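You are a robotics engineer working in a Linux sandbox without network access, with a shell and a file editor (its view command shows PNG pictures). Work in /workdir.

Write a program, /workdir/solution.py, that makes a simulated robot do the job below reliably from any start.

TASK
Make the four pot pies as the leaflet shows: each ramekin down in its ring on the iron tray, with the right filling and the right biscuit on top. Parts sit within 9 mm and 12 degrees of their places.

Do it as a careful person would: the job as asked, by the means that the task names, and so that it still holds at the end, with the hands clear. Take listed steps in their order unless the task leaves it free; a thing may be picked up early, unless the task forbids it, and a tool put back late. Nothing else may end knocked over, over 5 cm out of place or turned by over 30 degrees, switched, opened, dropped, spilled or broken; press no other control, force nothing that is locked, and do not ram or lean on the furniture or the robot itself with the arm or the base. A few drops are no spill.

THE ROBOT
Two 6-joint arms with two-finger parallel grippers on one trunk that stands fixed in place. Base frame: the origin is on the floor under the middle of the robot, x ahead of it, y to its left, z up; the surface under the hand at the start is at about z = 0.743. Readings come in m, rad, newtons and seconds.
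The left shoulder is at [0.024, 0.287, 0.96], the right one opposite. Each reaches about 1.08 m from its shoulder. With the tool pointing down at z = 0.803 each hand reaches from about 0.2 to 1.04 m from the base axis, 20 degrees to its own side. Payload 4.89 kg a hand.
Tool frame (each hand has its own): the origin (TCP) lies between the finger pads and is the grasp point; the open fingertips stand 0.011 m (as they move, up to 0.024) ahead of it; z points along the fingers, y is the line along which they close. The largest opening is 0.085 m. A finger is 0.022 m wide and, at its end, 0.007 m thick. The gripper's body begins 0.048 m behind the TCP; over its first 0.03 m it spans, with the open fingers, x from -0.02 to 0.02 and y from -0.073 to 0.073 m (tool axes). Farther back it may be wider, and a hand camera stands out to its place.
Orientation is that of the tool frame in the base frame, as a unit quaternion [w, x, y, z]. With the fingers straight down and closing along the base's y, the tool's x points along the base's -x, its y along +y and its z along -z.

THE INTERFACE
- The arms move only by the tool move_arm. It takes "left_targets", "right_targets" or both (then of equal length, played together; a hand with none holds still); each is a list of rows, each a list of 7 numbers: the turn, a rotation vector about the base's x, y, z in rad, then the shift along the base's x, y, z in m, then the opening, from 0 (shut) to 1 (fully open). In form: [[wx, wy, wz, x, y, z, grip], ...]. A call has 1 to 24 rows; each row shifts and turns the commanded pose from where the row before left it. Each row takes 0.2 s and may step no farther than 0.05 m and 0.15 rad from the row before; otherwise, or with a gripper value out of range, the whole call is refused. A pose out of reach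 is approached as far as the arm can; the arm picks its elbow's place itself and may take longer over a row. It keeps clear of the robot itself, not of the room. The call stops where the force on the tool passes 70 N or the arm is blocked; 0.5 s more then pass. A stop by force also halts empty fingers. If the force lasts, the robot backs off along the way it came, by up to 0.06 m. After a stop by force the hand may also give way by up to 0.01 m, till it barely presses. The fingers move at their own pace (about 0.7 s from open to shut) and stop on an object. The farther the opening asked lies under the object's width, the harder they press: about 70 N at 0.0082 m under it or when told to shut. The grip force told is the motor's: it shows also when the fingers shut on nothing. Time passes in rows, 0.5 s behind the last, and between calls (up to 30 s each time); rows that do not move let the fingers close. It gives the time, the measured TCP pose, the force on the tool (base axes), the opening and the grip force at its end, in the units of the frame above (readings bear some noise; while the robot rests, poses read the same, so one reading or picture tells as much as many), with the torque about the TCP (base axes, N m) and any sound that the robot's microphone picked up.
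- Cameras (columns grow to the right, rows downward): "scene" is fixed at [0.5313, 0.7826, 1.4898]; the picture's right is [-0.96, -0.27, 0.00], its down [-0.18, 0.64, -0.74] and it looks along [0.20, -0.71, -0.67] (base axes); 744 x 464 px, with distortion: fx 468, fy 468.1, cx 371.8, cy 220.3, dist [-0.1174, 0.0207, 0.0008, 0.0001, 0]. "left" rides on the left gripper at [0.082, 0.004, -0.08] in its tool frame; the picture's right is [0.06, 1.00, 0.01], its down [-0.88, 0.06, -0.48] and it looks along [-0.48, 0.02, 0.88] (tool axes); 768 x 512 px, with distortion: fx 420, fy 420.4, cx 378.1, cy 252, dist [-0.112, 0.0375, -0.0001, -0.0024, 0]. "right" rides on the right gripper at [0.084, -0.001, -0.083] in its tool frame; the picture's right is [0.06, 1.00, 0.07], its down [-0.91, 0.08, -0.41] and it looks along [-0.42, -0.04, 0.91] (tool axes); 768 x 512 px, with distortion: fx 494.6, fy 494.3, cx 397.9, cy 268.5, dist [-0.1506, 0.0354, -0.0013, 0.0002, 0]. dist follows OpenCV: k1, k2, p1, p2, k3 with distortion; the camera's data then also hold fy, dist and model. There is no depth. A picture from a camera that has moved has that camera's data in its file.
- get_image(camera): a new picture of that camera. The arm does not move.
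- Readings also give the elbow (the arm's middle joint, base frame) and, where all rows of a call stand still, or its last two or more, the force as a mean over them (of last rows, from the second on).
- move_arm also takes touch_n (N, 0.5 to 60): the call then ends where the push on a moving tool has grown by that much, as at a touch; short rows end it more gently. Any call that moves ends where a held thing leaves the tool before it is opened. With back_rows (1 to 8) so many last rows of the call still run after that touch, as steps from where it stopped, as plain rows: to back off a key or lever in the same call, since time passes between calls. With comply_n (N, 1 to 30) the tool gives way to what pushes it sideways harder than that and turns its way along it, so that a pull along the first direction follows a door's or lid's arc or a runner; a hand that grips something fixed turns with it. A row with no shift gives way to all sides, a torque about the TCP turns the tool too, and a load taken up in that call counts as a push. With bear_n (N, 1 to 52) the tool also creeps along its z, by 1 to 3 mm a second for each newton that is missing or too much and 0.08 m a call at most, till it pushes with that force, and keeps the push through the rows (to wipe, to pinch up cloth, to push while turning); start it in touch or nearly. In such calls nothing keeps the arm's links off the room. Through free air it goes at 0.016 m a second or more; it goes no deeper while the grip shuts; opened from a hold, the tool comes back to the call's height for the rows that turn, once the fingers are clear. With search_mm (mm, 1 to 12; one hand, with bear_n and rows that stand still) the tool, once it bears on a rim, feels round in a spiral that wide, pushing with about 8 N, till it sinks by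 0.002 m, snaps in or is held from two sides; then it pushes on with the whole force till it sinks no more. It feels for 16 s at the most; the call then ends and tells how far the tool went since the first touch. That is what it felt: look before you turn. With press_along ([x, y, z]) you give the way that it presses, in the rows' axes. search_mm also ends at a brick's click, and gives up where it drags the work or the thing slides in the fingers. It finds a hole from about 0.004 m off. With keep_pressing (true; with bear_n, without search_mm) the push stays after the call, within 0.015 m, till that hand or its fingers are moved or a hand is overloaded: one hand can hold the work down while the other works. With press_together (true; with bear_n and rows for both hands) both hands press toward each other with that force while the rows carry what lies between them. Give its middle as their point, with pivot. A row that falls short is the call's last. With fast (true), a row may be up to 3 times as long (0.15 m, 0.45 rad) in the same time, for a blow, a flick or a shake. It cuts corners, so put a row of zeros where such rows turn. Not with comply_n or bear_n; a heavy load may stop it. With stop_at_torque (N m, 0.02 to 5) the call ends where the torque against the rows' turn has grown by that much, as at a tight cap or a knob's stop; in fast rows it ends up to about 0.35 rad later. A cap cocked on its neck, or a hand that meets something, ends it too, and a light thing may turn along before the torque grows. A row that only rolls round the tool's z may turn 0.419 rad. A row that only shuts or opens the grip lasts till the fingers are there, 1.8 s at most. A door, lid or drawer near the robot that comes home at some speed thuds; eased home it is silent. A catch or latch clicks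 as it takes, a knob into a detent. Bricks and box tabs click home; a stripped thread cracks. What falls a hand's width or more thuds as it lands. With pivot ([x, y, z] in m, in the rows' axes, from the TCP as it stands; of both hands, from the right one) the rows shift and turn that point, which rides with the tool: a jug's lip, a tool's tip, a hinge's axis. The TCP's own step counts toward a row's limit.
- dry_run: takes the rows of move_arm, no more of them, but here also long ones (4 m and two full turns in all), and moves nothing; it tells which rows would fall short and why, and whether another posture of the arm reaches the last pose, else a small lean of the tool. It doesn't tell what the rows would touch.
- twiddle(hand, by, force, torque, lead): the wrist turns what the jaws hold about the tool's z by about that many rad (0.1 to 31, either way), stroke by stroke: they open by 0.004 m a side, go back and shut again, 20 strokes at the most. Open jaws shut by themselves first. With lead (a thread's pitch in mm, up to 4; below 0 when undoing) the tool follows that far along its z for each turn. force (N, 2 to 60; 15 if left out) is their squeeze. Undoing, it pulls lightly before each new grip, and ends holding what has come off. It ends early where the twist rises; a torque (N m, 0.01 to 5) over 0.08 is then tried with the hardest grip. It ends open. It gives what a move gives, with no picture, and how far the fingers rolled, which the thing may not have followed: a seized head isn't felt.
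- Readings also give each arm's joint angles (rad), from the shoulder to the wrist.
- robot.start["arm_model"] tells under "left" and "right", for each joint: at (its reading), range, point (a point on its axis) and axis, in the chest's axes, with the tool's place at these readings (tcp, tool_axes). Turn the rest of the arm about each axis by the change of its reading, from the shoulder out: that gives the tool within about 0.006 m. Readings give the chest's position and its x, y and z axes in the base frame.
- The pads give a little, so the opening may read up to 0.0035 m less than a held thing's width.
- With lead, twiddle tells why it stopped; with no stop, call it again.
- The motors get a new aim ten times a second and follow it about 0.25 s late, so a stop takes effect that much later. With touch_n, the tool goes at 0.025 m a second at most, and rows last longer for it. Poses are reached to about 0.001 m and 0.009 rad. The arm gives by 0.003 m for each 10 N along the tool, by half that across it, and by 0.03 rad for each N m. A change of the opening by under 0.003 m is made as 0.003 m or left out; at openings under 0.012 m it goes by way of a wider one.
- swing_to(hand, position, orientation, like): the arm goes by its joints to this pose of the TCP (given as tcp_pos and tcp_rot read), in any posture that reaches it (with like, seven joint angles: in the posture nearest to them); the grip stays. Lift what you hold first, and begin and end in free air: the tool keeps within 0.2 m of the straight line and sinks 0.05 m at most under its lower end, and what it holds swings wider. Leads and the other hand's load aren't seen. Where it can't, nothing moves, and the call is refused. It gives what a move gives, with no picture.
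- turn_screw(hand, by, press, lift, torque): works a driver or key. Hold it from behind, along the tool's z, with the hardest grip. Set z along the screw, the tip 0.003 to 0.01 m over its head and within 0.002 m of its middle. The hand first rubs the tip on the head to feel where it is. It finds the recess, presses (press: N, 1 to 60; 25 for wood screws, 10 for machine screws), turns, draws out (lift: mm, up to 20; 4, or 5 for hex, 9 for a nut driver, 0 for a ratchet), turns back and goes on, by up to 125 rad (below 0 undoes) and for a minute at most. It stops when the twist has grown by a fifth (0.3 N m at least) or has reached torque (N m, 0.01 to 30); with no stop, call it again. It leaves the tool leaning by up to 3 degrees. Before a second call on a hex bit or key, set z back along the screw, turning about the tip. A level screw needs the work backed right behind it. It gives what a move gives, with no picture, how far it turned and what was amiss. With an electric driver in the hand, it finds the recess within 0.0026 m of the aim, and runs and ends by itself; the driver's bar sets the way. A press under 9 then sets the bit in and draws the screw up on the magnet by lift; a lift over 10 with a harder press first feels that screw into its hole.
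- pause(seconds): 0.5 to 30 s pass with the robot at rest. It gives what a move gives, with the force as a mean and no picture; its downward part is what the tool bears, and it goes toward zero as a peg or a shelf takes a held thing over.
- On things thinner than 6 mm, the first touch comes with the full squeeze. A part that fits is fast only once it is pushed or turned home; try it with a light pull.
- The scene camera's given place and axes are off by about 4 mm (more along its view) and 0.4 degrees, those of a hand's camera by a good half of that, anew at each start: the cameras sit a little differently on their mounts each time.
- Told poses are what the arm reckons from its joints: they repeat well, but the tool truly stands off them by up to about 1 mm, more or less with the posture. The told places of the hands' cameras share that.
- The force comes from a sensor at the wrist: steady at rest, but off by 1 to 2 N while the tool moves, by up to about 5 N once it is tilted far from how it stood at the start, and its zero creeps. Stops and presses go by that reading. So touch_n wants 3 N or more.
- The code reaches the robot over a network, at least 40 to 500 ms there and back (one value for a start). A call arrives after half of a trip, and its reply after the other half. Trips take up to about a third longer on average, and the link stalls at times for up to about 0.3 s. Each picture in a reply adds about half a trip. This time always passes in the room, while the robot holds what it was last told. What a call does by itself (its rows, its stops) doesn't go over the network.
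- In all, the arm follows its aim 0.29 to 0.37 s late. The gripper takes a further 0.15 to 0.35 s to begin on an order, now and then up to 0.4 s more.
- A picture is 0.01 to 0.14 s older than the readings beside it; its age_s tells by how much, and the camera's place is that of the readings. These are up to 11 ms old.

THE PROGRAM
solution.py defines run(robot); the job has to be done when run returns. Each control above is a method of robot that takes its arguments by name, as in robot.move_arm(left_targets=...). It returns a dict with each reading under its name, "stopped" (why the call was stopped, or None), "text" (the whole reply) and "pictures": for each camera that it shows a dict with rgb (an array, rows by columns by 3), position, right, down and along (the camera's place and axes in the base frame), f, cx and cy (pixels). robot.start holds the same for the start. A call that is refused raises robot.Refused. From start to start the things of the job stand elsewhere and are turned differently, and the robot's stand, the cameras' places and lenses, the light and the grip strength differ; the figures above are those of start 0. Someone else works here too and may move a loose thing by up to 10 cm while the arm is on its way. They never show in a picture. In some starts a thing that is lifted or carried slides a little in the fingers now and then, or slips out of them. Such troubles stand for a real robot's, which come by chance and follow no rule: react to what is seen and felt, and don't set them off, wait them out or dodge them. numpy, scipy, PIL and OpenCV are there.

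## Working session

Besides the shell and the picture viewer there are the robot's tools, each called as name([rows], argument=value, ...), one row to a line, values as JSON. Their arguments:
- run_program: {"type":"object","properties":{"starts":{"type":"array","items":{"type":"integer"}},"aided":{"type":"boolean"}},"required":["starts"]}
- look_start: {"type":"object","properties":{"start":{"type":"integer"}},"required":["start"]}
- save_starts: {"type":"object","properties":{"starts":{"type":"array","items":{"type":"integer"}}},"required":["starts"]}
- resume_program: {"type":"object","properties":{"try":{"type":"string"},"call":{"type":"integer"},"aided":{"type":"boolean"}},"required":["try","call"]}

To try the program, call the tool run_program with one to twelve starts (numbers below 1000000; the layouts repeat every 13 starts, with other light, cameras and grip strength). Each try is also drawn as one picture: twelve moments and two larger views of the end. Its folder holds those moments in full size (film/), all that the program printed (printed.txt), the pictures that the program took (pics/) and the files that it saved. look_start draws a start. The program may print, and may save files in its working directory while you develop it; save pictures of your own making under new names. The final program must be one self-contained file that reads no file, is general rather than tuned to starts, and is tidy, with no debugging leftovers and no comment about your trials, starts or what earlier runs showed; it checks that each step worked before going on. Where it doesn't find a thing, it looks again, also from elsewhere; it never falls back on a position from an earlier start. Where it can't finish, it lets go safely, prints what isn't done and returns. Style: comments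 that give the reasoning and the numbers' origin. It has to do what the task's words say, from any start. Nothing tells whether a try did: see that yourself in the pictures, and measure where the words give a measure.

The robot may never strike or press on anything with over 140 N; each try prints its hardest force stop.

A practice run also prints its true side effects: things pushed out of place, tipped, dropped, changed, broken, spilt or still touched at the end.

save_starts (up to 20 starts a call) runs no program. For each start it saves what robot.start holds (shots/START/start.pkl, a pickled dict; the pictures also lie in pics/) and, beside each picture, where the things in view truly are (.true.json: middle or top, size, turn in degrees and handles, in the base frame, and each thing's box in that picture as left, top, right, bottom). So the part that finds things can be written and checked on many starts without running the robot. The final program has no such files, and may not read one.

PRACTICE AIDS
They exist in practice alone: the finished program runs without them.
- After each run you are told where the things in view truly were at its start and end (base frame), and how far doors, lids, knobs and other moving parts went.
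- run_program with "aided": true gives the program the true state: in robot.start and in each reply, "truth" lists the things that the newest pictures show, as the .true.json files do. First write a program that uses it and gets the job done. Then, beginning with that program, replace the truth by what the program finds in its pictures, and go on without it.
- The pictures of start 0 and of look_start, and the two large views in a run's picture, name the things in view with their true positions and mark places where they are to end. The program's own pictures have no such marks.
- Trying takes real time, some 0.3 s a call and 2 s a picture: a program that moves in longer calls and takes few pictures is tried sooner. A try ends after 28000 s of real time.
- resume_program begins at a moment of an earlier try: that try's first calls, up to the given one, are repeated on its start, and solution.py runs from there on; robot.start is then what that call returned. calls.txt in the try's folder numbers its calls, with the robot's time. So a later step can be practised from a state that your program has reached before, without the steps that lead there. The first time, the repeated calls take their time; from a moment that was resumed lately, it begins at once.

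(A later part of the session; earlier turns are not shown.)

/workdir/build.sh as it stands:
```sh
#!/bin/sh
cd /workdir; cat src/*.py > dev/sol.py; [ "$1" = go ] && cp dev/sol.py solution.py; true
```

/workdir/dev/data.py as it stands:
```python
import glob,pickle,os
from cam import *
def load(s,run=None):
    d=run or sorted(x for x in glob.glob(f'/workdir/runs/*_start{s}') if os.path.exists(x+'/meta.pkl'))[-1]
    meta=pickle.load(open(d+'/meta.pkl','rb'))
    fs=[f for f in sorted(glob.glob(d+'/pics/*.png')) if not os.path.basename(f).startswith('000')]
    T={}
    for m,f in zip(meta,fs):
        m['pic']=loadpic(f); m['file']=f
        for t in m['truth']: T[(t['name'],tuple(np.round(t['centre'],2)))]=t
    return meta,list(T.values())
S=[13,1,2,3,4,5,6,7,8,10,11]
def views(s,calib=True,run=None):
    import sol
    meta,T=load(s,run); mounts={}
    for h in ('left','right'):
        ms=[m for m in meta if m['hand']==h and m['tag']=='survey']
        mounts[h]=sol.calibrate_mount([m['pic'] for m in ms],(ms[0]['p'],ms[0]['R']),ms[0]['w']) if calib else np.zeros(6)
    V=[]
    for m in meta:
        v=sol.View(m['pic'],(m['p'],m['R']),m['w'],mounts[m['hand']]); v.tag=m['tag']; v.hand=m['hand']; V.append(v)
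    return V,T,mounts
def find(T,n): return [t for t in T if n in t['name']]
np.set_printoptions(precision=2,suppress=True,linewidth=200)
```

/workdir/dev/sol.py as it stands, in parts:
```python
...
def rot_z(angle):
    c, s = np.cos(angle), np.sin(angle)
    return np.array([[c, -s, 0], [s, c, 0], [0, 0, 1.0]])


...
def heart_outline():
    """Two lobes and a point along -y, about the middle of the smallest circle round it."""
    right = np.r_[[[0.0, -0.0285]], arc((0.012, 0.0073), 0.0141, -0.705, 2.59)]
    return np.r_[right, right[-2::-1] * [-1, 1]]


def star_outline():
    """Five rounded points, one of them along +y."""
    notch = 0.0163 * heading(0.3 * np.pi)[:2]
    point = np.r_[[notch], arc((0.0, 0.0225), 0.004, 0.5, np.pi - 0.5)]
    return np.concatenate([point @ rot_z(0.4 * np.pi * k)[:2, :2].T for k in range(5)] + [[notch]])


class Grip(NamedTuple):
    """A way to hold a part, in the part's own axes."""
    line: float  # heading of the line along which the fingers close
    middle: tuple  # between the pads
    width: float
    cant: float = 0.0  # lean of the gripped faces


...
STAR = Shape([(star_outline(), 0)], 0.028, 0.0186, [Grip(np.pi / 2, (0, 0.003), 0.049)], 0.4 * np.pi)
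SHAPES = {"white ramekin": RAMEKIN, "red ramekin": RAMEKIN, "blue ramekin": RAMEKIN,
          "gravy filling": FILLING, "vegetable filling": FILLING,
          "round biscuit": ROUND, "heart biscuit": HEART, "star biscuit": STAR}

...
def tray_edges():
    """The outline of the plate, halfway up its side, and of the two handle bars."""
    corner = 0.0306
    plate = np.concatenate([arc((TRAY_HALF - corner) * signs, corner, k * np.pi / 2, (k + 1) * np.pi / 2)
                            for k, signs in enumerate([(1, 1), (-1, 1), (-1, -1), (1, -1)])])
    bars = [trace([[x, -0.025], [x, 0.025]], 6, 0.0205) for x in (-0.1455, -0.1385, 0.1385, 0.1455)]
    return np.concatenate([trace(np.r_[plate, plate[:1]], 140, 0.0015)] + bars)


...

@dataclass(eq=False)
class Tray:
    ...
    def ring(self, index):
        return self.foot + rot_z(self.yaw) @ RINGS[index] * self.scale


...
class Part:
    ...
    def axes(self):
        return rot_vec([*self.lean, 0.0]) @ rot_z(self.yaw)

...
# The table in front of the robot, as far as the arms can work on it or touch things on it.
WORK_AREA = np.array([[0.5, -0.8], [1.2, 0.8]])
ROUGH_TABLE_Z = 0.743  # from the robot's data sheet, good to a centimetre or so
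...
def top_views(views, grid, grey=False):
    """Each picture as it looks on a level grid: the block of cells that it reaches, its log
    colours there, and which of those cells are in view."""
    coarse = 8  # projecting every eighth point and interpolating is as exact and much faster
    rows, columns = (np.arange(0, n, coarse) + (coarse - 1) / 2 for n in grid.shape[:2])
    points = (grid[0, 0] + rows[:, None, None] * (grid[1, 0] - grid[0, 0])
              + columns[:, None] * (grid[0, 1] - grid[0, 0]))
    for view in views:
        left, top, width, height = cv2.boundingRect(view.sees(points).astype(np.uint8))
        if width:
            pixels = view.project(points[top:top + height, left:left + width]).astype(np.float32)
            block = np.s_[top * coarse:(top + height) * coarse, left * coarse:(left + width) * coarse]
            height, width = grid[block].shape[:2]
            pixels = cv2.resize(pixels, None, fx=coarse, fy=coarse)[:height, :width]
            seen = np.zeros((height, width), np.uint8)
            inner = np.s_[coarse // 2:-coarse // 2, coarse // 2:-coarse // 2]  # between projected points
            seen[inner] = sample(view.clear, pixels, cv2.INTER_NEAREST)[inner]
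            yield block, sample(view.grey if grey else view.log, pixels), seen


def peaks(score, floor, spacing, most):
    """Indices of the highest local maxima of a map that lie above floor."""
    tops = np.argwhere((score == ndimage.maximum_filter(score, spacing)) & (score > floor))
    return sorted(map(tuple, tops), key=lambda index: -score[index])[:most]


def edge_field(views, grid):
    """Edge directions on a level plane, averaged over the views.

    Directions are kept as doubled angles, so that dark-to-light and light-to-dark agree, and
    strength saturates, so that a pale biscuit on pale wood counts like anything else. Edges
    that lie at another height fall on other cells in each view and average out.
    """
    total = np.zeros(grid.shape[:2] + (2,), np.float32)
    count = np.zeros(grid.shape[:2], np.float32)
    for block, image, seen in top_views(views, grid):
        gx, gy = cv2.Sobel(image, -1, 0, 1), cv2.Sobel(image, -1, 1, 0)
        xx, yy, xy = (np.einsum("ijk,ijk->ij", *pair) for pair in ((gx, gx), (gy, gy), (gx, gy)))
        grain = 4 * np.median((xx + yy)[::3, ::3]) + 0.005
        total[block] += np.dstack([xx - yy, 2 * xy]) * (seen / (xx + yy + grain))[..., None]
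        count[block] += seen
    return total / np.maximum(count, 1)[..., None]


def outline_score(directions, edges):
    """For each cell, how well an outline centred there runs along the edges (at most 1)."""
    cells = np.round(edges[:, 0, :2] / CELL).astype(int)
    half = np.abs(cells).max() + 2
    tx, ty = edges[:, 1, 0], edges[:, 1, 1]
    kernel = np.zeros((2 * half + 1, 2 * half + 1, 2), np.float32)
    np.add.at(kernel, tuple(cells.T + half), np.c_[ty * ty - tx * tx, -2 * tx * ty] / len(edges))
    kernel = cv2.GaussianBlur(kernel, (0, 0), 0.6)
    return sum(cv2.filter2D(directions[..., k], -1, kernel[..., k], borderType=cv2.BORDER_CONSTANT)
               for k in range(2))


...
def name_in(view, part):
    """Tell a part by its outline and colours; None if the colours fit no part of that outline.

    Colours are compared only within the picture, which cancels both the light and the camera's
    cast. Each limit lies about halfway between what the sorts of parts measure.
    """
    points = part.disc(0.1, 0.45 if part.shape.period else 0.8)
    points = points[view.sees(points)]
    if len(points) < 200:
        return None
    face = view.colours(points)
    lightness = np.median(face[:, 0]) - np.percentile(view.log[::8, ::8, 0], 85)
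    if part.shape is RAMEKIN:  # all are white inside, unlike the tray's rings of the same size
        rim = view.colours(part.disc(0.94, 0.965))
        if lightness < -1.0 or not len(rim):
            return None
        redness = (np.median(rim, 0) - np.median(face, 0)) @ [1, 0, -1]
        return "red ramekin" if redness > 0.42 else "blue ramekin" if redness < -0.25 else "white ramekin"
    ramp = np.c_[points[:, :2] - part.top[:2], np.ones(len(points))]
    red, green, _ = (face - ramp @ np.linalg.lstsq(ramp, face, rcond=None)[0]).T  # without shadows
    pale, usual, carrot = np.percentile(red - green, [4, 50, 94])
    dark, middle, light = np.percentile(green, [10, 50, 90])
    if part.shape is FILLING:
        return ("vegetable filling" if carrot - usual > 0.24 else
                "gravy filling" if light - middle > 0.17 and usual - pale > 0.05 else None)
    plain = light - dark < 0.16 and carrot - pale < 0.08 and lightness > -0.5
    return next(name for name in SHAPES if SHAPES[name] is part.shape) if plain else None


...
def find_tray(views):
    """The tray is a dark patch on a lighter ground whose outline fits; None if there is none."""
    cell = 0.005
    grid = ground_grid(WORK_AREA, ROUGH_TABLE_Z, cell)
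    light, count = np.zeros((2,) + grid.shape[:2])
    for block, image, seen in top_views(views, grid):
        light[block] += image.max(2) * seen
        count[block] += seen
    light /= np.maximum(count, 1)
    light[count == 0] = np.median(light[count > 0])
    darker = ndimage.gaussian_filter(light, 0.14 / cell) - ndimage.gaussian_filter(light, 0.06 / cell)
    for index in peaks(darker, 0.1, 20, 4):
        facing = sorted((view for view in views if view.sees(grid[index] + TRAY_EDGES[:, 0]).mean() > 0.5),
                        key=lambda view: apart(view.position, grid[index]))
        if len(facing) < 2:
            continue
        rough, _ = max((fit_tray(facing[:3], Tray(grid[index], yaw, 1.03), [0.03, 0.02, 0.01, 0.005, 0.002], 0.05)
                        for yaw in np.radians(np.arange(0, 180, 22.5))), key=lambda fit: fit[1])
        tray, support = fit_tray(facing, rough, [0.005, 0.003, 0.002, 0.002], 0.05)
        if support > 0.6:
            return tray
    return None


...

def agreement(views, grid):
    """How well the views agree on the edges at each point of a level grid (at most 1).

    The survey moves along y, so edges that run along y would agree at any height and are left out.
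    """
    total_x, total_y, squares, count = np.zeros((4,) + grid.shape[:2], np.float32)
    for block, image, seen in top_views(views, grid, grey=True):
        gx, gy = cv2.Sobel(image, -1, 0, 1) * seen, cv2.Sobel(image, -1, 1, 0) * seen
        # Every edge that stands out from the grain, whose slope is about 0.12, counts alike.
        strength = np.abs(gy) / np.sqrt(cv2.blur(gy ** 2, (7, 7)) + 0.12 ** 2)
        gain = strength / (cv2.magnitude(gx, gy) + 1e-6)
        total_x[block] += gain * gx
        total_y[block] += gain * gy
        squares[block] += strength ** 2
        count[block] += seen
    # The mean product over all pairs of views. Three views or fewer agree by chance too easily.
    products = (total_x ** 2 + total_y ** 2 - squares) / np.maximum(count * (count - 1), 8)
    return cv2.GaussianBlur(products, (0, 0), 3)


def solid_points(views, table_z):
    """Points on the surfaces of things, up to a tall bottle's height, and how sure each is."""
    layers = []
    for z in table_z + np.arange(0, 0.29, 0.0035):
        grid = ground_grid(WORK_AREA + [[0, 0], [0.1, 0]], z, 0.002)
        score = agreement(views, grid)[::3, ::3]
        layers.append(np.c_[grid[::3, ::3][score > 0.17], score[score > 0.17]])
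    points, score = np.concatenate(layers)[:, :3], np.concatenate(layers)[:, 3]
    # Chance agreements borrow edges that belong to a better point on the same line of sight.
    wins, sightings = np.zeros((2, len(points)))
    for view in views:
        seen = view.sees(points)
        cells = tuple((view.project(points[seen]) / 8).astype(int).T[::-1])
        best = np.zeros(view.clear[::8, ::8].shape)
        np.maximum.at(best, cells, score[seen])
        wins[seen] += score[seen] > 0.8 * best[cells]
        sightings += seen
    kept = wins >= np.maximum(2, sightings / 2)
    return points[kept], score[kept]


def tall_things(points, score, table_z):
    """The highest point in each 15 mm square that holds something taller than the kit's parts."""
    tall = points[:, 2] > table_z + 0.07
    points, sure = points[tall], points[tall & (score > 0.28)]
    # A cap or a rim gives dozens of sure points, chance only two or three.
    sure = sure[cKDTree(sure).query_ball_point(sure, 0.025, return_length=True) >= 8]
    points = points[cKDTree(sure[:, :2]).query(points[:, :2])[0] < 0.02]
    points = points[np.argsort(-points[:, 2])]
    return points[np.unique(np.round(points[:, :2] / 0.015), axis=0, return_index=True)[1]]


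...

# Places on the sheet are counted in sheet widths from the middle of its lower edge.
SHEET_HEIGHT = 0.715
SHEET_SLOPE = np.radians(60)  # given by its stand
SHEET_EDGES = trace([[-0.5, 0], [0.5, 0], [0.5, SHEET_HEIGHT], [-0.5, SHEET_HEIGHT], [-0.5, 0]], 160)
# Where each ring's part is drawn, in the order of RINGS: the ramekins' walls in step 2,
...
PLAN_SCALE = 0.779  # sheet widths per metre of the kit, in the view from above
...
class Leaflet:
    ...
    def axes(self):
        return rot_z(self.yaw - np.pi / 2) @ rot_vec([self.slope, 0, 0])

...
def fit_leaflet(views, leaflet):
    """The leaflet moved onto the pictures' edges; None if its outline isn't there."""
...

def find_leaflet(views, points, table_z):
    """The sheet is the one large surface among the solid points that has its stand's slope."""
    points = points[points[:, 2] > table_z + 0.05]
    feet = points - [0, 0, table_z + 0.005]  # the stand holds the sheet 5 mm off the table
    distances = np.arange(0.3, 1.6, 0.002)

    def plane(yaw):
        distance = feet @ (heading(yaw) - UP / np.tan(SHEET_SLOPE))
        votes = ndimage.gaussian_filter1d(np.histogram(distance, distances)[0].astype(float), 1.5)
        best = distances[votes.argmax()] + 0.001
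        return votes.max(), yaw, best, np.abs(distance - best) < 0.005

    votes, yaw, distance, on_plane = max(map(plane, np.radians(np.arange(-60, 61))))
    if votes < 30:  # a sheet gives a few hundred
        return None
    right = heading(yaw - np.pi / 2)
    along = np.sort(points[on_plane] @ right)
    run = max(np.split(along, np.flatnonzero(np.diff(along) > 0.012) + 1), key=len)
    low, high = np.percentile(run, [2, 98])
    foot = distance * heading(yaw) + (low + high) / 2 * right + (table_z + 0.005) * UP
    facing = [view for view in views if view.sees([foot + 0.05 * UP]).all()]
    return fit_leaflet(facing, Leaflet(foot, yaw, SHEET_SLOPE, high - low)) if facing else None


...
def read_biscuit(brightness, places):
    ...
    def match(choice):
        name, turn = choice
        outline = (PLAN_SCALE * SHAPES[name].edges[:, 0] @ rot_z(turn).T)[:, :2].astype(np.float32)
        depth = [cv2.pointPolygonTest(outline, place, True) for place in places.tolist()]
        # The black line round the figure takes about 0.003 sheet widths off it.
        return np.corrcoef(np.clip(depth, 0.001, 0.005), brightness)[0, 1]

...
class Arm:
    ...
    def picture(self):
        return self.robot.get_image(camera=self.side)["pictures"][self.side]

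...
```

```bash
cd /workdir; mkdir -p old && cp -r src old/src1; cat > src/00_head.py <<'EOF'
"""Make the four pot pies that the leaflet shows.

The hand cameras first survey the table for the tray, the parts, the leaflet and whatever
stands in the way. The leaflet tells which part goes into which ring. The parts are then put in
one by one, in the order of its steps. Each is looked at again before it is gripped, measured
in the fingers before it is put down, and checked in its place afterwards. A part that has moved,
has slipped out or sits badly is looked for and fetched again.

Units are metres, radians and newtons; places are in the base frame unless said otherwise.
"""
import itertools
from dataclasses import dataclass, replace
from typing import NamedTuple

import cv2
import numpy as np
from scipy import ndimage
from scipy.spatial import Delaunay, cKDTree
from scipy.spatial.transform import Rotation
EOF
cat > src/10_camera.py <<'EOF'


# ---------------------------------------------------------------- geometry

UP = np.array([0.0, 0.0, 1.0])


def wrap(angle, period=2 * np.pi):
    """The angle nearest to zero that differs from this one by whole periods."""
    return (angle + period / 2) % period - period / 2


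def heading(angle):
    return np.array([np.cos(angle), np.sin(angle), 0.0])


def apart(a, b):
    """Distance between two places as seen from above."""
    return float(np.hypot(a[0] - b[0], a[1] - b[1]))


def placement(position=(0, 0, 0), turn=(0, 0, 0)):
    """A frame, as a 4 x 4 matrix, from a position and a rotation vector."""
    frame = np.eye(4)
    frame[:3, :3], frame[:3, 3] = cv2.Rodrigues(np.array(turn, float))[0], position
    return frame


def moved(points, frame):
    """Points given in a frame, as seen from outside it. Pairs lie in its x-y plane."""
    points = np.asarray(points)
    return points @ frame[:3, :points.shape[-1]].T + frame[:3, 3]


def arc(centre, radius, start=0.0, end=2 * np.pi):
    angles = np.linspace(start, end, 49)
    return np.c_[centre[0] + radius * np.cos(angles), centre[1] + radius * np.sin(angles)]


def circle(radius):
    return arc((0, 0), radius)


def at_height(points, z):
    return np.c_[points, np.full(len(points), z)]


def ground_grid(area, z, cell):
    """Points that fill a rectangle, given by two corners, at one height."""
    x, y = np.meshgrid(*[np.arange(low, high, cell) for low, high in np.transpose(area)], indexing="ij")
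    return np.stack([x, y, np.full_like(x, z)], -1)


def trace(corners, count):
    """An edge model of a polyline: evenly spaced points, each paired with one just beyond it."""
    run = np.r_[0, np.cumsum(np.linalg.norm(np.diff(corners, axis=0), axis=1))]
    stations = (np.arange(count)[:, None] + [0.5, 0.6]) * run[-1] / count
    return np.stack([np.interp(stations, run, column) for column in np.transpose(corners)], -1)


# ---------------------------------------------------------------- the gripper's shape

MAX_OPENING = 0.085
PAD_HALF_WIDTH = 0.011
PAD_THICKNESS = 0.007


def tip_ahead(opening):
    """How far the fingertips stand ahead of the TCP.

    The fingers swing on 57 mm links, so they advance on a circle as they shut,
    from about 11 mm to 24 mm as the robot's data say.
    """
    sideways = 0.0376 - (MAX_OPENING - opening) / 2
    return np.sqrt(0.05715 ** 2 - sideways ** 2) - 0.0326


def finger_boxes(opening):
    """Points (tool frame) that outline boxes round each finger's pad, back and knuckle."""
    inner, tip = opening / 2, tip_ahead(opening)
    # Half the width, the extent outwards from the pad's face, the extent back from the tip.
    boxes = [(PAD_HALF_WIDTH, (0.0, PAD_THICKNESS), (0.0, 0.038)),
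             (0.009, (0.0, 0.015), (0.005, 0.04)),
             (0.02, (-0.002, 0.034), (0.037, 0.056)),
             (0.02, (-0.016, 0.034), (0.052, 0.07))]
    return np.array([[(x, side * (inner + y), tip - z) for x in (-half, 0, half) for y in outwards for z in back]
                     for side in (-1, 1) for half, outwards, back in boxes])


def pad_edges(opening):
    """The straight edges of both pads that the hand camera sees against the background.

    Measured in hand camera pictures: the rubber stands 0.55 mm inside the told opening, a pad
    is 6.4 mm thick, and the outline crosses its rounded corner 2.8 mm short of the tip.
    """
    far, near, tip = -0.0101, 0.0116, tip_ahead(opening) + 0.00035
    corner_x, corner_z = 0.0112, tip - 0.0028
    edges = []
    for side in (-1, 1):
        inner = side * (opening / 2 - 0.00055)
        outer = inner + side * 0.0064
        edges += [trace([[0.006, inner, tip], [-0.006, inner, tip]], 8),
                  trace([[far, inner, tip - 0.005], [far, inner, tip - 0.028]], 14),
                  trace([[near, outer, tip - 0.004], [near, outer, tip - 0.007]], 3),
                  trace([[corner_x, inner + side * 0.001, corner_z],
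                         [corner_x, outer - side * 0.001, corner_z]], 8)]
    return np.concatenate(edges)


# ---------------------------------------------------------------- pictures

class View:
    """A hand camera's picture, with the camera's place and lens."""

    def __init__(self, picture, side, tool, opening):
        self.side, self.tool = side, tool
        self.position = np.array(picture["position"], float)
        self.axes = np.array([picture["right"], picture["down"], picture["along"]], float)
        self.focal = np.array([picture["f"], picture.get("fy", picture["f"])])
        self.centre = np.array([picture["cx"], picture["cy"]])
        self.distortion = np.array(picture.get("dist", np.zeros(5)), float)
        # In logarithms an edge is as strong in shadow as in light, whatever the colour cast.
        # The 12 grey levels keep the grain in black areas from counting.
        self.log = np.log(cv2.GaussianBlur(np.asarray(picture["rgb"], np.float32), (0, 0), 0.9) + 12)
        self.grey = self.log.mean(2)
        self.clear = np.zeros(self.grey.shape, np.uint8)
        self.clear[3:-3, 3:-3] = 1
        if opening is not None:
            for box in finger_boxes(opening):
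                self.hide(moved(box, tool))

    def displacement(self, mount):
        """What a mount's error, a shift and a turn about the TCP in tool axes, does to the camera."""
        return self.tool @ placement(mount[:3], mount[3:]) @ np.linalg.inv(self.tool)

    def correct(self, mount):
        frame = self.displacement(mount)
        self.position, self.axes = moved(self.position, frame), self.axes @ frame[:3, :3].T

    def as_if_corrected(self, points, mount):
        """Moving the points the other way looks the same as moving the camera."""
        return moved(points, np.linalg.inv(self.displacement(mount)))

    def hide(self, points):
        """Stop trusting the pixels that a convex body covers."""
        hull = cv2.convexHull(self.project(points).round().astype(np.int32))
        cv2.fillConvexPoly(self.clear, hull, 0)
        cv2.polylines(self.clear, [hull], True, 0, 7)

    def project(self, points):
        local = (np.asarray(points) - self.position) @ self.axes.T
        flat = local[..., :2] / np.maximum(local[..., 2:], 1e-3)
        x, y = np.moveaxis(np.clip(flat, -10, 10), -1, 0)
        k1, k2, p1, p2, k3 = self.distortion
        r2 = np.minimum(x * x + y * y, 2.2)  # the lens formula holds only out to the corners
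        gain = 1 + r2 * (k1 + r2 * (k2 + r2 * k3))
        bent = np.stack([x * gain + 2 * p1 * x * y + p2 * (r2 + 2 * x * x),
                         y * gain + p1 * (r2 + 2 * y * y) + 2 * p2 * x * y], -1)
        return bent * self.focal + self.centre

    def sees(self, points):
        return sample(self.clear, self.project(points), cv2.INTER_NEAREST) > 0

    def colours(self, points):
        """Log colours at those of the points that are in view."""
        return sample(self.log, self.project(points))[self.sees(points)]


def sample(image, pixels, method=cv2.INTER_LINEAR):
    """The image's values at a list or a grid of pixels; zero outside the image."""
    grid = pixels.astype(np.float32).reshape(len(pixels), -1, 2)
    pieces = np.array_split(grid, len(grid) // 30000 + 1)  # OpenCV counts rows in 16 bits
    values = np.concatenate([cv2.remap(image, piece, None, method) for piece in pieces])
    return values.reshape(pixels.shape[:-1] + image.shape[2:])


def nearest_edges(view, edges, span):
    """Look up to span metres to either side of each model edge for an edge in the picture.

    Gives the pixels found, the normals along which they were sought, which model edges
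    are in view, and which of these found an edge.
    """
    pixels, beyond = np.moveaxis(view.project(edges), 1, 0)
    along = (beyond - pixels) / (np.linalg.norm(beyond - pixels, axis=1, keepdims=True) + 1e-12)
    normals = along[:, ::-1] * [1, -1]
    distance = np.median(np.linalg.norm(edges[:, 0] - view.position, axis=1))
    reach = max(2, int(round(span * view.focal[0] / distance)))
    steps = np.arange(-reach - 2, reach + 3)
    lines = pixels[:, None] + steps[:, None] * normals[:, None]
    # Back from logarithms here, which would shift a blurred edge towards its dark side.
    profile = np.exp(sum(sample(view.log, lines + k * along[:, None]) for k in (-1.5, 0, 1.5)) / 3)
    profile /= profile.mean(1, keepdims=True)
    slope = np.linalg.norm(profile[:, 2:] - profile[:, :-2], axis=2)
    before, here, after = slope[:, :-2], slope[:, 1:-1], slope[:, 2:]
    clear = sample(view.clear, lines, cv2.INTER_NEAREST)[:, 2:-2] > 0
    # Grain and wood figure give slopes up to about 0.025. The root lets a faint edge
    # close by win over a strong one farther off.
    peak = (here >= before) & (here > after) & (here > 0.03) & clear
    merit = peak * np.sqrt(here) * np.exp(-(steps[2:-2] / reach) ** 2)
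    best = (np.arange(len(edges)), merit.argmax(1))
    bend = np.minimum(before[best] - 2 * here[best] + after[best], -1e-6)
    offset = steps[2:-2][best[1]] + np.clip((before[best] - after[best]) / (2 * bend), -1, 1)
    in_view = clear[:, reach]
    return pixels + offset[:, None] * normals, normals, in_view, in_view & peak[best]


def fit_edges(views, model, doubt, span):
    """Find the parameters for which the model's edges, one set for each view, lie on edges in the pictures.

    doubt is how far each parameter may plausibly be from zero, span how far off the edges may
    be at first. Gives the parameters and the share of the edges in view that bears them out.
    """
    doubt = np.array(doubt, float)
    change = np.zeros(len(doubt))  # in units of doubt

    def misses(trial):
        return np.concatenate([((view.project(edges[:, 0]) - pixels) * normals).sum(1)[found]
                               for view, edges, (pixels, normals, _, found)
                               in zip(views, model(trial * doubt), matches)])

    for width in np.geomspace(span, 0.001, 6 if span > 0.003 else 4):
        matches = [nearest_edges(view, edges, width) for view, edges in zip(views, model(change * doubt))]
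        miss = misses(change)
        if len(miss) < 15:
            return 0 * doubt, 0.0
        slopes = np.stack([misses(change + 0.01 * axis) - miss for axis in np.eye(len(doubt))], 1) / 0.01
        for _ in range(4):
            # Cauchy weights: edges that belong to something else lose their say.
            weights = 1 / (1 + (miss / max(0.8, 1.5 * np.median(np.abs(miss)))) ** 2)
            step = np.linalg.solve((slopes.T * weights) @ slopes + np.eye(len(doubt)),
                                   -(slopes.T * weights) @ miss - change)
            change, miss = change + step, miss + slopes @ step
    return change * doubt, (np.abs(miss) < 1.5).sum() / sum(match[2].sum() for match in matches)


def calibrate_mount(pictures, side, tool, opening):
    """A hand camera's error on its mount, from where it sees its own finger pads; None if it doesn't.

    The pictures share one opening; tool is the hand's frame for the first of them. Their
    per-pixel upper quartile keeps the dark fingers sharp and blurs the rest to a bright ground.
    """
    blend = np.percentile([picture["rgb"] for picture in pictures], 75, axis=0)
    view = View({**pictures[0], "rgb": blend}, side, tool, None)
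    pads = moved(pad_edges(opening), tool)

    def fit(guess):
        change, support = fit_edges([view], lambda change: [view.as_if_corrected(pads, guess + change)],
                                    [0.004] * 3 + [0.006] * 3, 0.004)
        return guess + change, support

    # The robot's data allow about 2.5 mm and 0.25 degrees. That is enough to mistake one
    # edge of a pad for another, hence several first guesses.
    guesses = [np.array([x, y, 0, 0, 0, 0]) for x, y in itertools.product((0, -0.004, 0.004), repeat=2)]
    mount, support = max(map(fit, guesses), key=lambda result: result[1])
    return mount if support > 0.7 else None
EOF
cat > src/20_kit.py <<'EOF'


# ---------------------------------------------------------------- the kit

# Sizes are those of the kit with 74 mm ramekins, measured in hand camera pictures.
# A kit is larger or smaller as a whole; its scale is taken from the tray.

class Grip(NamedTuple):
    """A way to hold a part, in the part's own axes."""
    line: float  # heading of the line along which the fingers close
    middle: tuple  # between the pads
    width: float
    cant: float = 0.0  # lean of the gripped faces


@dataclass(eq=False)
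class Shape:
    """What all things of one sort have in common. A part's origin is the middle of its top."""
    edges: np.ndarray
    radius: float = 0.0
    height: float = 0.0
    grips: tuple = ()
    period: float = None  # the turn after which it looks the same again; None if it is round


def top_edges(*outlines):
    """An edge model from level outlines, each with its depth under the top."""
    return np.concatenate([trace(at_height(outline, -depth), 70) for outline, depth in outlines])


def heart_outline():
    """Two lobes and a point along -y, about the middle of the smallest circle round it."""
    right = np.r_[[[0.0, -0.0285]], arc((0.012, 0.0073), 0.0141, -0.705, 2.59)]
    return np.r_[right, right[-2::-1] * [-1, 1]]


def star_outline():
    """Five rounded points, one of them along +y."""
    notch = 0.0163 * heading(0.3 * np.pi)[:2]
    point = np.r_[[notch], arc((0.0, 0.0225), 0.004, 0.5, np.pi - 0.5)]
    return np.concatenate([moved(point, placement(turn=0.4 * np.pi * k * UP))[:, :2] for k in range(5)] + [[notch]])


def tray_edges():
    """The outline of the plate, halfway up its side, and of the two handle bars."""
    corner = 0.0306
    plate = np.concatenate([arc((TRAY_HALF - corner) * signs, corner, k * np.pi / 2, (k + 1) * np.pi / 2)
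                            for k, signs in enumerate([(1, 1), (-1, 1), (-1, -1), (1, -1)])])
    bars = [trace([[x, -0.025, 0.0205], [x, 0.025, 0.0205]], 6) for x in (-0.1452, -0.1382, 0.1382, 0.1452)]
    return np.concatenate([trace(at_height(np.r_[plate, plate[:1]], 0.0018), 140)] + bars)


# A ramekin is nearly as wide as the open hand, so it is held by its wall, which tapers by 4 degrees.
RAMEKIN = Shape(top_edges((circle(0.0369), 0.0006), (circle(0.0338), 0.0006)), 0.0371, 0.0413,
                (Grip(0, (0.0348, 0), 0.003, 0.07),))
FILLING = Shape(top_edges((circle(0.02725), 0.0013)), 0.0275, 0.0273, (Grip(0, (0, 0), 0.055),))
ROUND = Shape(top_edges((circle(0.0249), 0), (circle(0.0267), 0.0037)), 0.0268, 0.0186, (Grip(0, (0, 0), 0.0533),))
# Each of these grips has one pad on a straight side or on two points, so the biscuit can't swivel.
HEART = Shape(top_edges((heart_outline(), 0)), 0.0285, 0.0186,
              (Grip(-0.705, (-0.005, 0.0014), 0.0473), Grip(0.705, (0.005, 0.0014), 0.0473),
               Grip(np.pi / 2, (0, -0.0036), 0.0505)), 2 * np.pi)
STAR = Shape(top_edges((star_outline(), 0)), 0.028, 0.0186, (Grip(np.pi / 2, (0, 0.003), 0.049),), 0.4 * np.pi)
SHAPES = {"white ramekin": RAMEKIN, "red ramekin": RAMEKIN, "blue ramekin": RAMEKIN,
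          "gravy filling": FILLING, "vegetable filling": FILLING,
          "round biscuit": ROUND, "heart biscuit": HEART, "star biscuit": STAR}

RAMEKIN_FLOOR = 0.005
TRAY_FLOOR = 0.005
BOARD_THICKNESS = 0.008
# The tray's origin is the middle of its underside, and its x runs through the handles. The rings
# are listed as the leaflet shows them from above: back left, back right, front left, front right.
TRAY_HALF = np.array([0.11235, 0.10465])
TRAY = Shape(tray_edges(), period=np.pi)
RINGS = np.array([[x, y, TRAY_FLOOR] for y in (0.0496, -0.0496) for x in (-0.0523, 0.0523)])

WELL_SEEN = 0.7  # share of an outline; true ones reach 0.8 to 1, chance ones about 0.6


@dataclass(eq=False)
class Thing:
    """A part, the tray or the leaflet, at a place."""
    shape: Shape
    scale: float
    frame: np.ndarray
    name: str = None
    support: float = 0.0  # share of its outline that the pictures bear out

    @property
    def position(self):
        return self.frame[:3, 3]

    @property
    def yaw(self):
        return np.arctan2(self.frame[1, 0] - self.frame[0, 1], self.frame[0, 0] + self.frame[1, 1])

    @property
    def slant(self):
        return np.arccos(min(1.0, self.frame[2, 2]))

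    @property
    def radius(self):
        return self.shape.radius * self.scale

    @property
    def height(self):
        return self.shape.height * self.scale

    def at(self, points):
        return moved(np.asarray(points) * self.scale, self.frame)

    def edges(self):
        return self.at(self.shape.edges)

    def hull(self):
        """Points round its top and its foot."""
        top = self.shape.edges[::2, 0]
        return self.at(np.r_[top, at_height(top[:, :2], -self.shape.height)])

    def disc(self, inner, outer):
        """Points spread over its top, between two shares of its radius."""
        return self.at(np.concatenate([arc((0, 0), share * self.shape.radius, share, share + 2 * np.pi)
                                       for share in np.linspace(inner, outer, 12)]))

    def turned(self, angle):
        return replace(self, frame=self.frame @ placement(turn=angle * UP))

    def facing(self, yaw):
        """The same thing with its axes named so that its yaw comes nearest to this one."""
        period = self.shape.period
        return self.turned(round((yaw - self.yaw) / period) * period if period else yaw - self.yaw)

    def nudged(self, change):
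        """Shifted, turned (both in its own axes) and grown by seven small numbers."""
        return replace(self, frame=self.frame @ placement(change[:3], change[3:6]), scale=self.scale * (1 + change[6]))

    def fitted(self, views, span, rise=0.003, lean=0.05, growth=0.0):
        """Moved by up to about span, so that its outline lies on the pictures' edges.

        The other numbers say how far off its height, its slant and its size may be.
        """
        doubt = [2 * span, 2 * span, rise, lean, lean, 0.2 if self.shape.period else 0.0, growth]
        change, support = fit_edges(views, lambda change: [self.nudged(change).edges()] * len(views), doubt, span)
        return replace(self.nudged(change), support=support)

    def seen_by(self, views):
        """The views that show more than half of its outline, nearest first."""
        return sorted((view for view in views if view.sees(self.edges()[:, 0]).mean() > 0.55),
                      key=lambda view: apart(view.position, self.position))


def best_seen(things):
    """The thing whose outline fits best; None if none fits well."""
    return max((thing for thing in things if thing.support > WELL_SEEN), key=lambda thing: thing.support, default=None)
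EOF
cat > src/22_find.py <<'EOF'


# ---------------------------------------------------------------- finding the kit

# The table in front of the robot, as far as the arms can work on it or touch things on it.
WORK_AREA = np.array([[0.5, -0.8], [1.25, 0.8]])
ROUGH_TABLE_Z = 0.743  # from the robot's data, good to a centimetre or so
CELL = 0.00125  # of the top views: about one pixel of a picture taken from survey height


def top_views(views, grid, grey=False):
    """Each picture as it looks on a level grid: the block of cells that it reaches, its log
    colours there, and which of those cells are in view."""
    coarse = 8  # projecting every eighth point and interpolating is as exact and much faster
    rows, columns = (np.arange(0, n, coarse) + (coarse - 1) / 2 for n in grid.shape[:2])
    points = (grid[0, 0] + rows[:, None, None] * (grid[1, 0] - grid[0, 0])
              + columns[:, None] * (grid[0, 1] - grid[0, 0]))
    between_points = np.s_[coarse // 2:-coarse // 2, coarse // 2:-coarse // 2]
    for view in views:
        left, top, width, height = cv2.boundingRect(view.sees(points).astype(np.uint8))
        if width:
            pixels = view.project(points[top:top + height, left:left + width]).astype(np.float32)
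            block = np.s_[top * coarse:(top + height) * coarse, left * coarse:(left + width) * coarse]
            seen = np.zeros(grid[block].shape[:2], np.uint8)
            pixels = cv2.resize(pixels, None, fx=coarse, fy=coarse)[:seen.shape[0], :seen.shape[1]]
            seen[between_points] = sample(view.clear, pixels, cv2.INTER_NEAREST)[between_points]
            yield block, sample(view.grey if grey else view.log, pixels), seen


def peaks(score, floor, spacing, most):
    """Indices of the highest local maxima of a map that lie above floor."""
    tops = np.argwhere((score == ndimage.maximum_filter(score, spacing)) & (score > floor))
    return sorted(map(tuple, tops), key=lambda index: -score[index])[:most]


def edge_field(views, grid):
    """Edge directions on a level plane, averaged over the views.

    Directions are kept as doubled angles, so that dark-to-light and light-to-dark agree, and
    strength saturates, so that a pale biscuit on pale wood counts like anything else. Edges
    that lie at another height fall on other cells in each view and average out.
    """
    total = np.zeros(grid.shape[:2] + (2,), np.float32)
    count = np.zeros(grid.shape[:2], np.float32)
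    for block, image, seen in top_views(views, grid):
        gx, gy = cv2.Sobel(image, -1, 0, 1), cv2.Sobel(image, -1, 1, 0)
        xx, yy, xy = (np.einsum("ijk,ijk->ij", *pair) for pair in ((gx, gx), (gy, gy), (gx, gy)))
        grain = 4 * np.median((xx + yy)[::3, ::3]) + 0.005
        total[block] += np.dstack([xx - yy, 2 * xy]) * (seen / (xx + yy + grain))[..., None]
        count[block] += seen
    return total / np.maximum(count, 1)[..., None]


def outline_score(directions, edges):
    """For each cell, how well an outline centred there runs along the edges (at most 1)."""
    cells = np.round(edges[:, 0, :2] / CELL).astype(int)
    half = np.abs(cells).max() + 2
    dx, dy, _ = (edges[:, 1] - edges[:, 0]).T
    across = 2 * np.arctan2(dx, -dy)
    kernel = np.zeros((2 * half + 1, 2 * half + 1, 2), np.float32)
    np.add.at(kernel, tuple(cells.T + half), np.c_[np.cos(across), np.sin(across)] / len(edges))
    kernel = cv2.GaussianBlur(kernel, (0, 0), 0.6)
    return sum(cv2.filter2D(directions[..., k], -1, kernel[..., k], borderType=cv2.BORDER_CONSTANT)
               for k in range(2))


def ramekin_colour(view, ramekin, inside):
    """Ramekins are white inside. The colour is on the rim and, in a wider band, on the outer wall."""
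    wall = ramekin.at(at_height(circle(0.036), -0.015))
    sight = (view.position - wall) / np.linalg.norm(view.position - ramekin.position)
    exposed = ((wall - wall.mean(0)) / ramekin.radius * sight).sum(1) > 0.25
    glaze = view.colours(wall[exposed] if (exposed & view.sees(wall)).sum() > 5 else ramekin.disc(0.94, 0.965))
    redness = (np.median(glaze, 0) - np.median(inside, 0)) @ [1, 0, -1]
    return "red" if redness > 0.55 else "blue" if redness < -0.2 else "white"


def name_in(view, part):
    """Tell a part by its outline and colours; None if the colours fit no part of that outline.

    Colours are compared only within the picture, which cancels both the light and the camera's
    cast. Each limit lies about halfway between what the sorts of parts measure.
    """
    points = part.disc(0.1, 0.45 if part.shape.period else 0.8)
    points = points[view.sees(points)]
    if len(points) < 200:
        return None
    face = view.colours(points)
    lightness = np.median(face[:, 0]) - np.percentile(view.log[::8, ::8, 0], 85)
    if part.shape is RAMEKIN:  # the tray's rings have much the same outline, but are black
        return f"{ramekin_colour(view, part, face)} ramekin" if lightness > -1.0 else None
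    ramp = np.c_[points[:, :2] - part.position[:2], np.ones(len(points))]
    red, green, _ = (face - ramp @ np.linalg.lstsq(ramp, face, rcond=None)[0]).T  # without shadows
    pale, usual, carrot = np.percentile(red - green, [4, 50, 94])
    dark, middle, light = np.percentile(green, [10, 50, 90])
    if part.shape is FILLING:
        return ("vegetable filling" if carrot - usual > 0.24 else
                "gravy filling" if light - middle > 0.17 and usual - pale > 0.05 else None)
    plain = light - dark < 0.2 and carrot - pale < 0.08 and lightness > -0.5
    return next(name for name in SHAPES if SHAPES[name] is part.shape) if plain else None


def identified(part, views):
    """The part under the name that most of the views give it."""
    votes = [name_in(view, part) for view in views]
    return replace(part, name=max(votes, key=votes.count))


def find_parts(views, shapes, scale, area, floors):
    """All parts of these shapes that stand in the area on one of these heights."""
    found, fields = [], {}
    for shape, floor in itertools.product(shapes, floors):
        z = floor + shape.height * scale
        grid = ground_grid(area, z, CELL)
        if z not in fields:
            fields[z] = edge_field(views, grid)
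        score, yaws = np.zeros((2,) + grid.shape[:2], np.float32)
        # Steps of 8 degrees leave a point of the star at most 2 mm off.
        for yaw in np.arange(0, shape.period, np.radians(8)) if shape.period else [0.0]:
            turned = outline_score(fields[z], moved(shape.edges * scale, placement(turn=yaw * UP)))
            yaws[turned > score] = yaw
            score = np.maximum(score, turned)
        for index in peaks(score, 0.18, 15, 10):
            part = Thing(shape, scale, placement(grid[index], yaws[index] * UP))
            near = part.seen_by(views)[:8]
            if len(near) >= 2:
                found.append(identified(part.fitted(near, 0.002), near))
    parts = []
    while best := best_seen(part for part in found if part.name):
        parts.append(best)
        found = [part for part in found if np.linalg.norm(part.position - best.position) > best.radius]
    return parts


def find_tray(views):
    """The tray is a dark patch on a lighter ground whose outline fits; None if there is none."""
    cell = 0.005
    grid = ground_grid(WORK_AREA, ROUGH_TABLE_Z, cell)
    light, count = np.zeros((2,) + grid.shape[:2])
    for block, image, seen in top_views(views, grid):
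        light[block] += image.max(2) * seen
        count[block] += seen
    light /= np.maximum(count, 1)
    light[count == 0] = np.median(light[count > 0])
    darker = ndimage.gaussian_filter(light, 0.14 / cell) - ndimage.gaussian_filter(light, 0.06 / cell)
    trays = []
    for index, yaw in itertools.product(peaks(darker, 0.05, 20, 4), np.radians(np.arange(0, 180, 22.5))):
        tray = Thing(TRAY, 1.03, placement(grid[index], yaw * UP))
        near = tray.seen_by(views)
        if len(near) >= 2:
            rough = tray.fitted(near[:3], 0.035, rise=0.01, lean=0, growth=0.05)
            trays.append(rough.fitted(near[:4], 0.005, rise=0.01, lean=0, growth=0.05))
    return best_seen(trays)


def align_views(views, tray):
    """Let the tray's outline, seen from many sides, fix what the finger pads leave open:
    each camera's turn about the TCP. Gives the tray and each side's further mount error."""
    def mounts(change):
        return {"left": np.r_[0, 0, 0, change[7:10]], "right": np.r_[0, 0, 0, change[10:]]}

    def model(change):
        return [view.as_if_corrected(tray.nudged(change).edges(), mounts(change)[view.side]) for view in near]

    near = tray.seen_by(views)
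    change, _ = fit_edges(near, model, [0.01, 0.01, 0.02, 0, 0, 0.1, 0.04] + [0.005] * 6, 0.008)
    return tray.nudged(change), mounts(change)
EOF
python - <<'EOF'
p='/workdir/src/24_tall.py'; s=open(p).read()
s=s.replace("WORK_AREA + [[0, 0], [0.1, 0]]","WORK_AREA")
s=s.replace('''table

def agreement''','''table

# Agreement at which a point may be, and surely is, on some thing. Rims and caps reach 0.35 to 0.75.
LIKELY, SURE = 0.17, 0.28


def agreement''').replace("score > 0.17","score > LIKELY").replace("score > 0.28","score > SURE")
open(p,'w').write(s)
p='/workdir/src/26_leaflet.py'; s=open(p).read()
s=s.replace("SHEET_EDGES = trace([[-0.5, 0], [0.5, 0], [0.5, SHEET_HEIGHT], [-0.5, SHEET_HEIGHT], [-0.5, 0]], 160)",
"SHEET = Shape(trace([[-0.5, 0], [0.5, 0], [0.5, SHEET_HEIGHT], [-0.5, SHEET_HEIGHT], [-0.5, 0]], 160), period=2 * np.pi)")
s=s.replace("# Places on the sheet are counted in sheet widths from the middle of its lower edge.","# Places on the sheet are counted in sheet widths from the middle of its lower edge,\n# so its scale is its width.")
a=s.index('@dataclass'); b=s.index('def find_leaflet'); s=s[:a]+s[b:]
s=s.replace('''    facing = [view for view in views if view.sees([foot + 0.05 * UP]).all()]
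    return fit_leaflet(facing, Leaflet(foot, yaw, SHEET_SLOPE, high - low)) if facing else None
''','''    leaflet = Thing(SHEET, high - low, placement(foot, (yaw - np.pi / 2) * UP) @ placement(turn=(SHEET_SLOPE, 0, 0)))
    near = [view for view in views if view.sees([foot + 0.05 * UP]).all()]
    return best_seen([leaflet.fitted(near, 0.012, lean=0.02, growth=0.05)]) if near else None
''')
s=s.replace("outline = (PLAN_SCALE * SHAPES[name].edges[:, 0] @ rot_z(turn).T)[:, :2].astype(np.float32)","outline = moved(PLAN_SCALE * SHAPES[name].edges[:, 0], placement(turn=turn * UP))[:, :2].astype(np.float32)")
open(p,'w').write(s)
EOF
./build.sh; cd dev; rm -f _mount_*; cat > cache.py <<'EOF'
from data import *
import pickle
def tool(m):
    f=np.eye(4); f[:3,:3]=m['R']; f[:3,3]=m['p']; return f
def cviews(s,run=None):
    import sol
    meta,T=load(s,run); mounts={}
    for h in ('left','right'):
        ms=[m for m in meta if m['hand']==h and m['tag']=='survey']
        mounts[h]=sol.calibrate_mount([m['pic'] for m in ms],h,tool(ms[0]),ms[0]['w'])
    V=[]
    for m in meta:
        v=sol.View(m['pic'],m['hand'],tool(m),m['w']); v.correct(mounts[m['hand']]); v.tag=m['tag']; v.rgb=m['pic']['rgb']; V.append(v)
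    return V,T,mounts
def true_part(t,sc):
    import sol
    sh=sol.SHAPES[t['name']]
    f=sol.placement([*t['centre'][:2],t['centre'][2]+sh.height*sc/2],np.radians(t['yaw'])*sol.UP)@sol.placement([0,-{sol.HEART:-.0036,sol.STAR:.0027}.get(sh,0)*sc,0])
    return sol.Thing(sh,sc,f,t['name'])
EOF
cat > t_find.py <<'EOF'
from cache import *
from sol import *
import time,sys
E={}
for s in (list(map(int,sys.argv[1:])) or S):
    V,T,mo=cviews(s); t=find(T,'tray')[0]; sc=t['size'][0]/0.291; z0=find(T,'board')[0]['foot_top_z'][0]
    Vs=[v for v in V if v.tag=='survey']; t0=time.time()
    tr=find_tray(Vs); sup=tr.support; tr,mo=align_views(Vs,tr); t1=time.time()
    for v in V: v.correct(mo[v.side])
    z=tr.position[2]
    P=find_parts(Vs,[RAMEKIN,FILLING,ROUND,HEART,STAR],tr.scale,WORK_AREA,[z,z+.008]); t2=time.time()
    print(s,'tray',round(sup,2),((tr.position-[*t['centre'][:2],z0])*1000).round(1),round(np.degrees(wrap(tr.yaw-np.radians(t['yaw']),np.pi)),1),round(tr.scale/sc,4),'n',len(P),'minsup',round(min(p.support for p in P),2),'t',round(t1-t0,1),round(t2-t1,1))
    if s>13:
        Q,q=solid_points(Vs,z); L=find_leaflet(Vs,Q[q>SURE],z); tt=tall_things(Q,q,z)
        print('     leaflet',L and (round(L.support,2),round(L.scale,3)),round(time.time()-t2,1),[(t['size'][2],float(round(tt[np.hypot(*(tt[:,:2]-t['centre'][:2]).T)<.04,2].max(initial=z)-z,3))) for t in T if t['size'][2]>.06 and 'leaf' not in t['name']])
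        pickle.dump((tr,P,L,tt),open('/tmp/scene%d.pkl'%s,'wb'))
    def err(p,t):
        q=true_part(t,sc)
        return [*(p.position-q.position)*1000,np.degrees(wrap(p.yaw-q.yaw,p.shape.period)) if p.shape.period else 0,np.degrees(p.slant)-t['tilt'],p.support]
    used=set()
    for t in T:
        if t['name'] not in SHAPES: continue
        m=[p for p in P if apart(p.position,t['centre'])<.012 and p.name==t['name']]
        if not m: print('   MISS',t['name'],t['centre']); continue
        used.add(m[0]); E.setdefault(t['name'],[]).append(err(m[0],t))
        for v in V:
            if v.tag==t['name'] and apart(v.tool[:3,3]+.1*v.tool[:3,2],t['centre'])<.03:
                h=identified(m[0].fitted([v],.005),[v]); E.setdefault('H '+v.tag,[]).append(err(h,t))
                if h.name!=v.tag: print('   HOVER NAME',v.tag,h.name)
    for p in P:
        if p not in used: print('   EXTRA',p.name,p.position.round(3).tolist(),round(p.support,2))
for k in sorted(E):
    a=np.array(E[k]); print(f'{k:20}',a.mean(0).round(1)[:5],'sd',a.std(0).round(1)[:5],'max',np.abs(a).max(0).round(1)[:5],'sup',a[:,5].min().round(2))
EOF
(python t_find.py > /tmp/o1 2>&1 & python t_find.py 14 15 16 17 18 19 20 21 22 23 24 25 > /tmp/o2 2>&1; wait); grep -v "^[a-z].* sd " /tmp/o1; cat /tmp/o2
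```

```text
Traceback (most recent call last):
  File "/workdir/dev/t_find.py", line 8, in <module>
    tr=find_tray(Vs); sup=tr.support; tr,mo=align_views(Vs,tr); t1=time.time()
                          ^^^^^^^^^^
AttributeError: 'NoneType' object has no attribute 'support'
14 tray 0.9 [-1.  -0.2  0. ] 0.2 1.0002 n 12 minsup 0.84 t 1.9 12.4
     leaflet (np.float64(0.94), np.float64(0.393)) 5.8 [(0.109, 0.116), (0.191, 0.189)]
15 tray 0.85 [-0.7  0.3  0.8] 0.4 0.9982 n 12 minsup 0.9 t 1.9 13.3
     leaflet (np.float64(0.99), np.float64(0.437)) 7.1 [(0.225, 0.224)]
16 tray 0.84 [-0.  -0.3 -0.2] 0.4 1.0016 n 12 minsup 0.86 t 1.3 12.6
     leaflet (np.float64(1.0), np.float64(0.43)) 5.1 [(0.106, 0.102), (0.191, 0.238), (0.148, 0.154)]
17 tray 0.87 [-0.9  0.5 -0.9] -0.2 1.0014 n 12 minsup 0.84 t 1.7 11.4
     leaflet (np.float64(0.99), np.float64(0.4)) 5.0 [(0.092, 0.095), (0.148, 0.175), (0.106, 0.105)]
18 tray 0.87 [-1.   0.6 -0.7] 0.4 0.9998 n 12 minsup 0.84 t 1.5 12.2
     leaflet (np.float64(1.0), np.float64(0.453)) 5.7 [(0.225, 0.228), (0.148, 0.15)]
   MISS blue ramekin [0.899, 0.505, 0.753]
   EXTRA white ramekin [0.898, 0.506, 0.772] 0.84
19 tray 0.88 [ 0.3 -1.1  0.5] 0.0 0.998 n 12 minsup 0.78 t 1.8 11.8
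     leaflet (np.float64(1.0), np.float64(0.418)) 5.1 [(0.092, 0.098)]
20 tray 0.87 [-0.4 -0.1  1.1] -0.2 0.999 n 12 minsup 0.77 t 1.5 12.6
     leaflet (np.float64(1.0), np.float64(0.454)) 5.7 [(0.256, 0.259), (0.191, 0.192)]
21 tray 0.86 [ 0.3 -0.8 -0.7] 0.1 1.0007 n 12 minsup 0.9 t 2.3 13.0
     leaflet (np.float64(1.0), np.float64(0.439)) 7.0 [(0.106, 0.102)]
22 tray 0.86 [0.2 0.3 0.8] 0.3 1.0009 n 12 minsup 0.84 t 1.9 12.4
     leaflet (np.float64(1.0), np.float64(0.451)) 5.4 []
23 tray 0.87 [0.3 0.2 0.1] -0.3 0.9993 n 12 minsup 0.85 t 2.0 12.4
     leaflet (np.float64(1.0), np.float64(0.417)) 5.8 [(0.256, 0.259)]
24 tray 0.84 [ 0.3  0.4 -0.6] 0.0 1.0012 n 12 minsup 0.84 t 1.9 13.2
     leaflet (np.float64(1.0), np.float64(0.418)) 6.1 [(0.191, 0.27)]
25 tray 0.86 [-1.6  0.8  0.8] -0.1 0.9967 n 12 minsup 0.86 t 1.6 11.4
     leaflet (np.float64(0.98), np.float64(0.448)) 4.7 [(0.191, 0.192)]
   MISS red ramekin [0.872, -0.445, 0.769]
   EXTRA white ramekin [0.871, -0.443, 0.791] 0.94
blue ramekin         [-0.2 -0.1 -1.   0.   0.4] sd [0.6 0.6 0.5 0.  0.2] max [1.  1.3 1.7 0.  0.7] sup 0.9
gravy filling        [0.1 0.1 0.1 0.  1.3] sd [0.5 0.9 0.7 0.  0.8] max [1.4 1.9 2.1 0.  2.9] sup 0.84
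heart biscuit        [-0.1 -0.2 -1.7  0.2  0.6] sd [0.8 0.8 0.6 0.3 0.3] max [2.  1.2 2.7 0.8 1.4] sup 1.0
red ramekin          [ 0.   0.1 -1.   0.   0.7] sd [0.4 0.7 0.5 0.  0.4] max [0.9 1.2 1.8 0.  1.7] sup 0.86
round biscuit        [-0.1 -0.3 -0.5  0.   2.1] sd [0.6 1.  0.9 0.  1.4] max [1.2 1.9 2.8 0.  6.8] sup 0.77
star biscuit         [-0.2 -0.1 -2.3 -0.1  0.3] sd [0.6 0.7 0.9 0.3 0.4] max [1.3 1.8 3.8 0.7 1.4] sup 0.96
vegetable filling    [ 0.  -0.2 -0.8  0.   0.7] sd [0.6 0.7 0.7 0.  0.5] max [1.3 1.4 2.2 0.  2.3] sup 0.96
white ramekin        [-0.2 -0.4 -1.   0.   0.3] sd [0.5 0.8 0.7 0.  0.2] max [1.4 2.2 2.3 0.  1.1] sup 0.89
```

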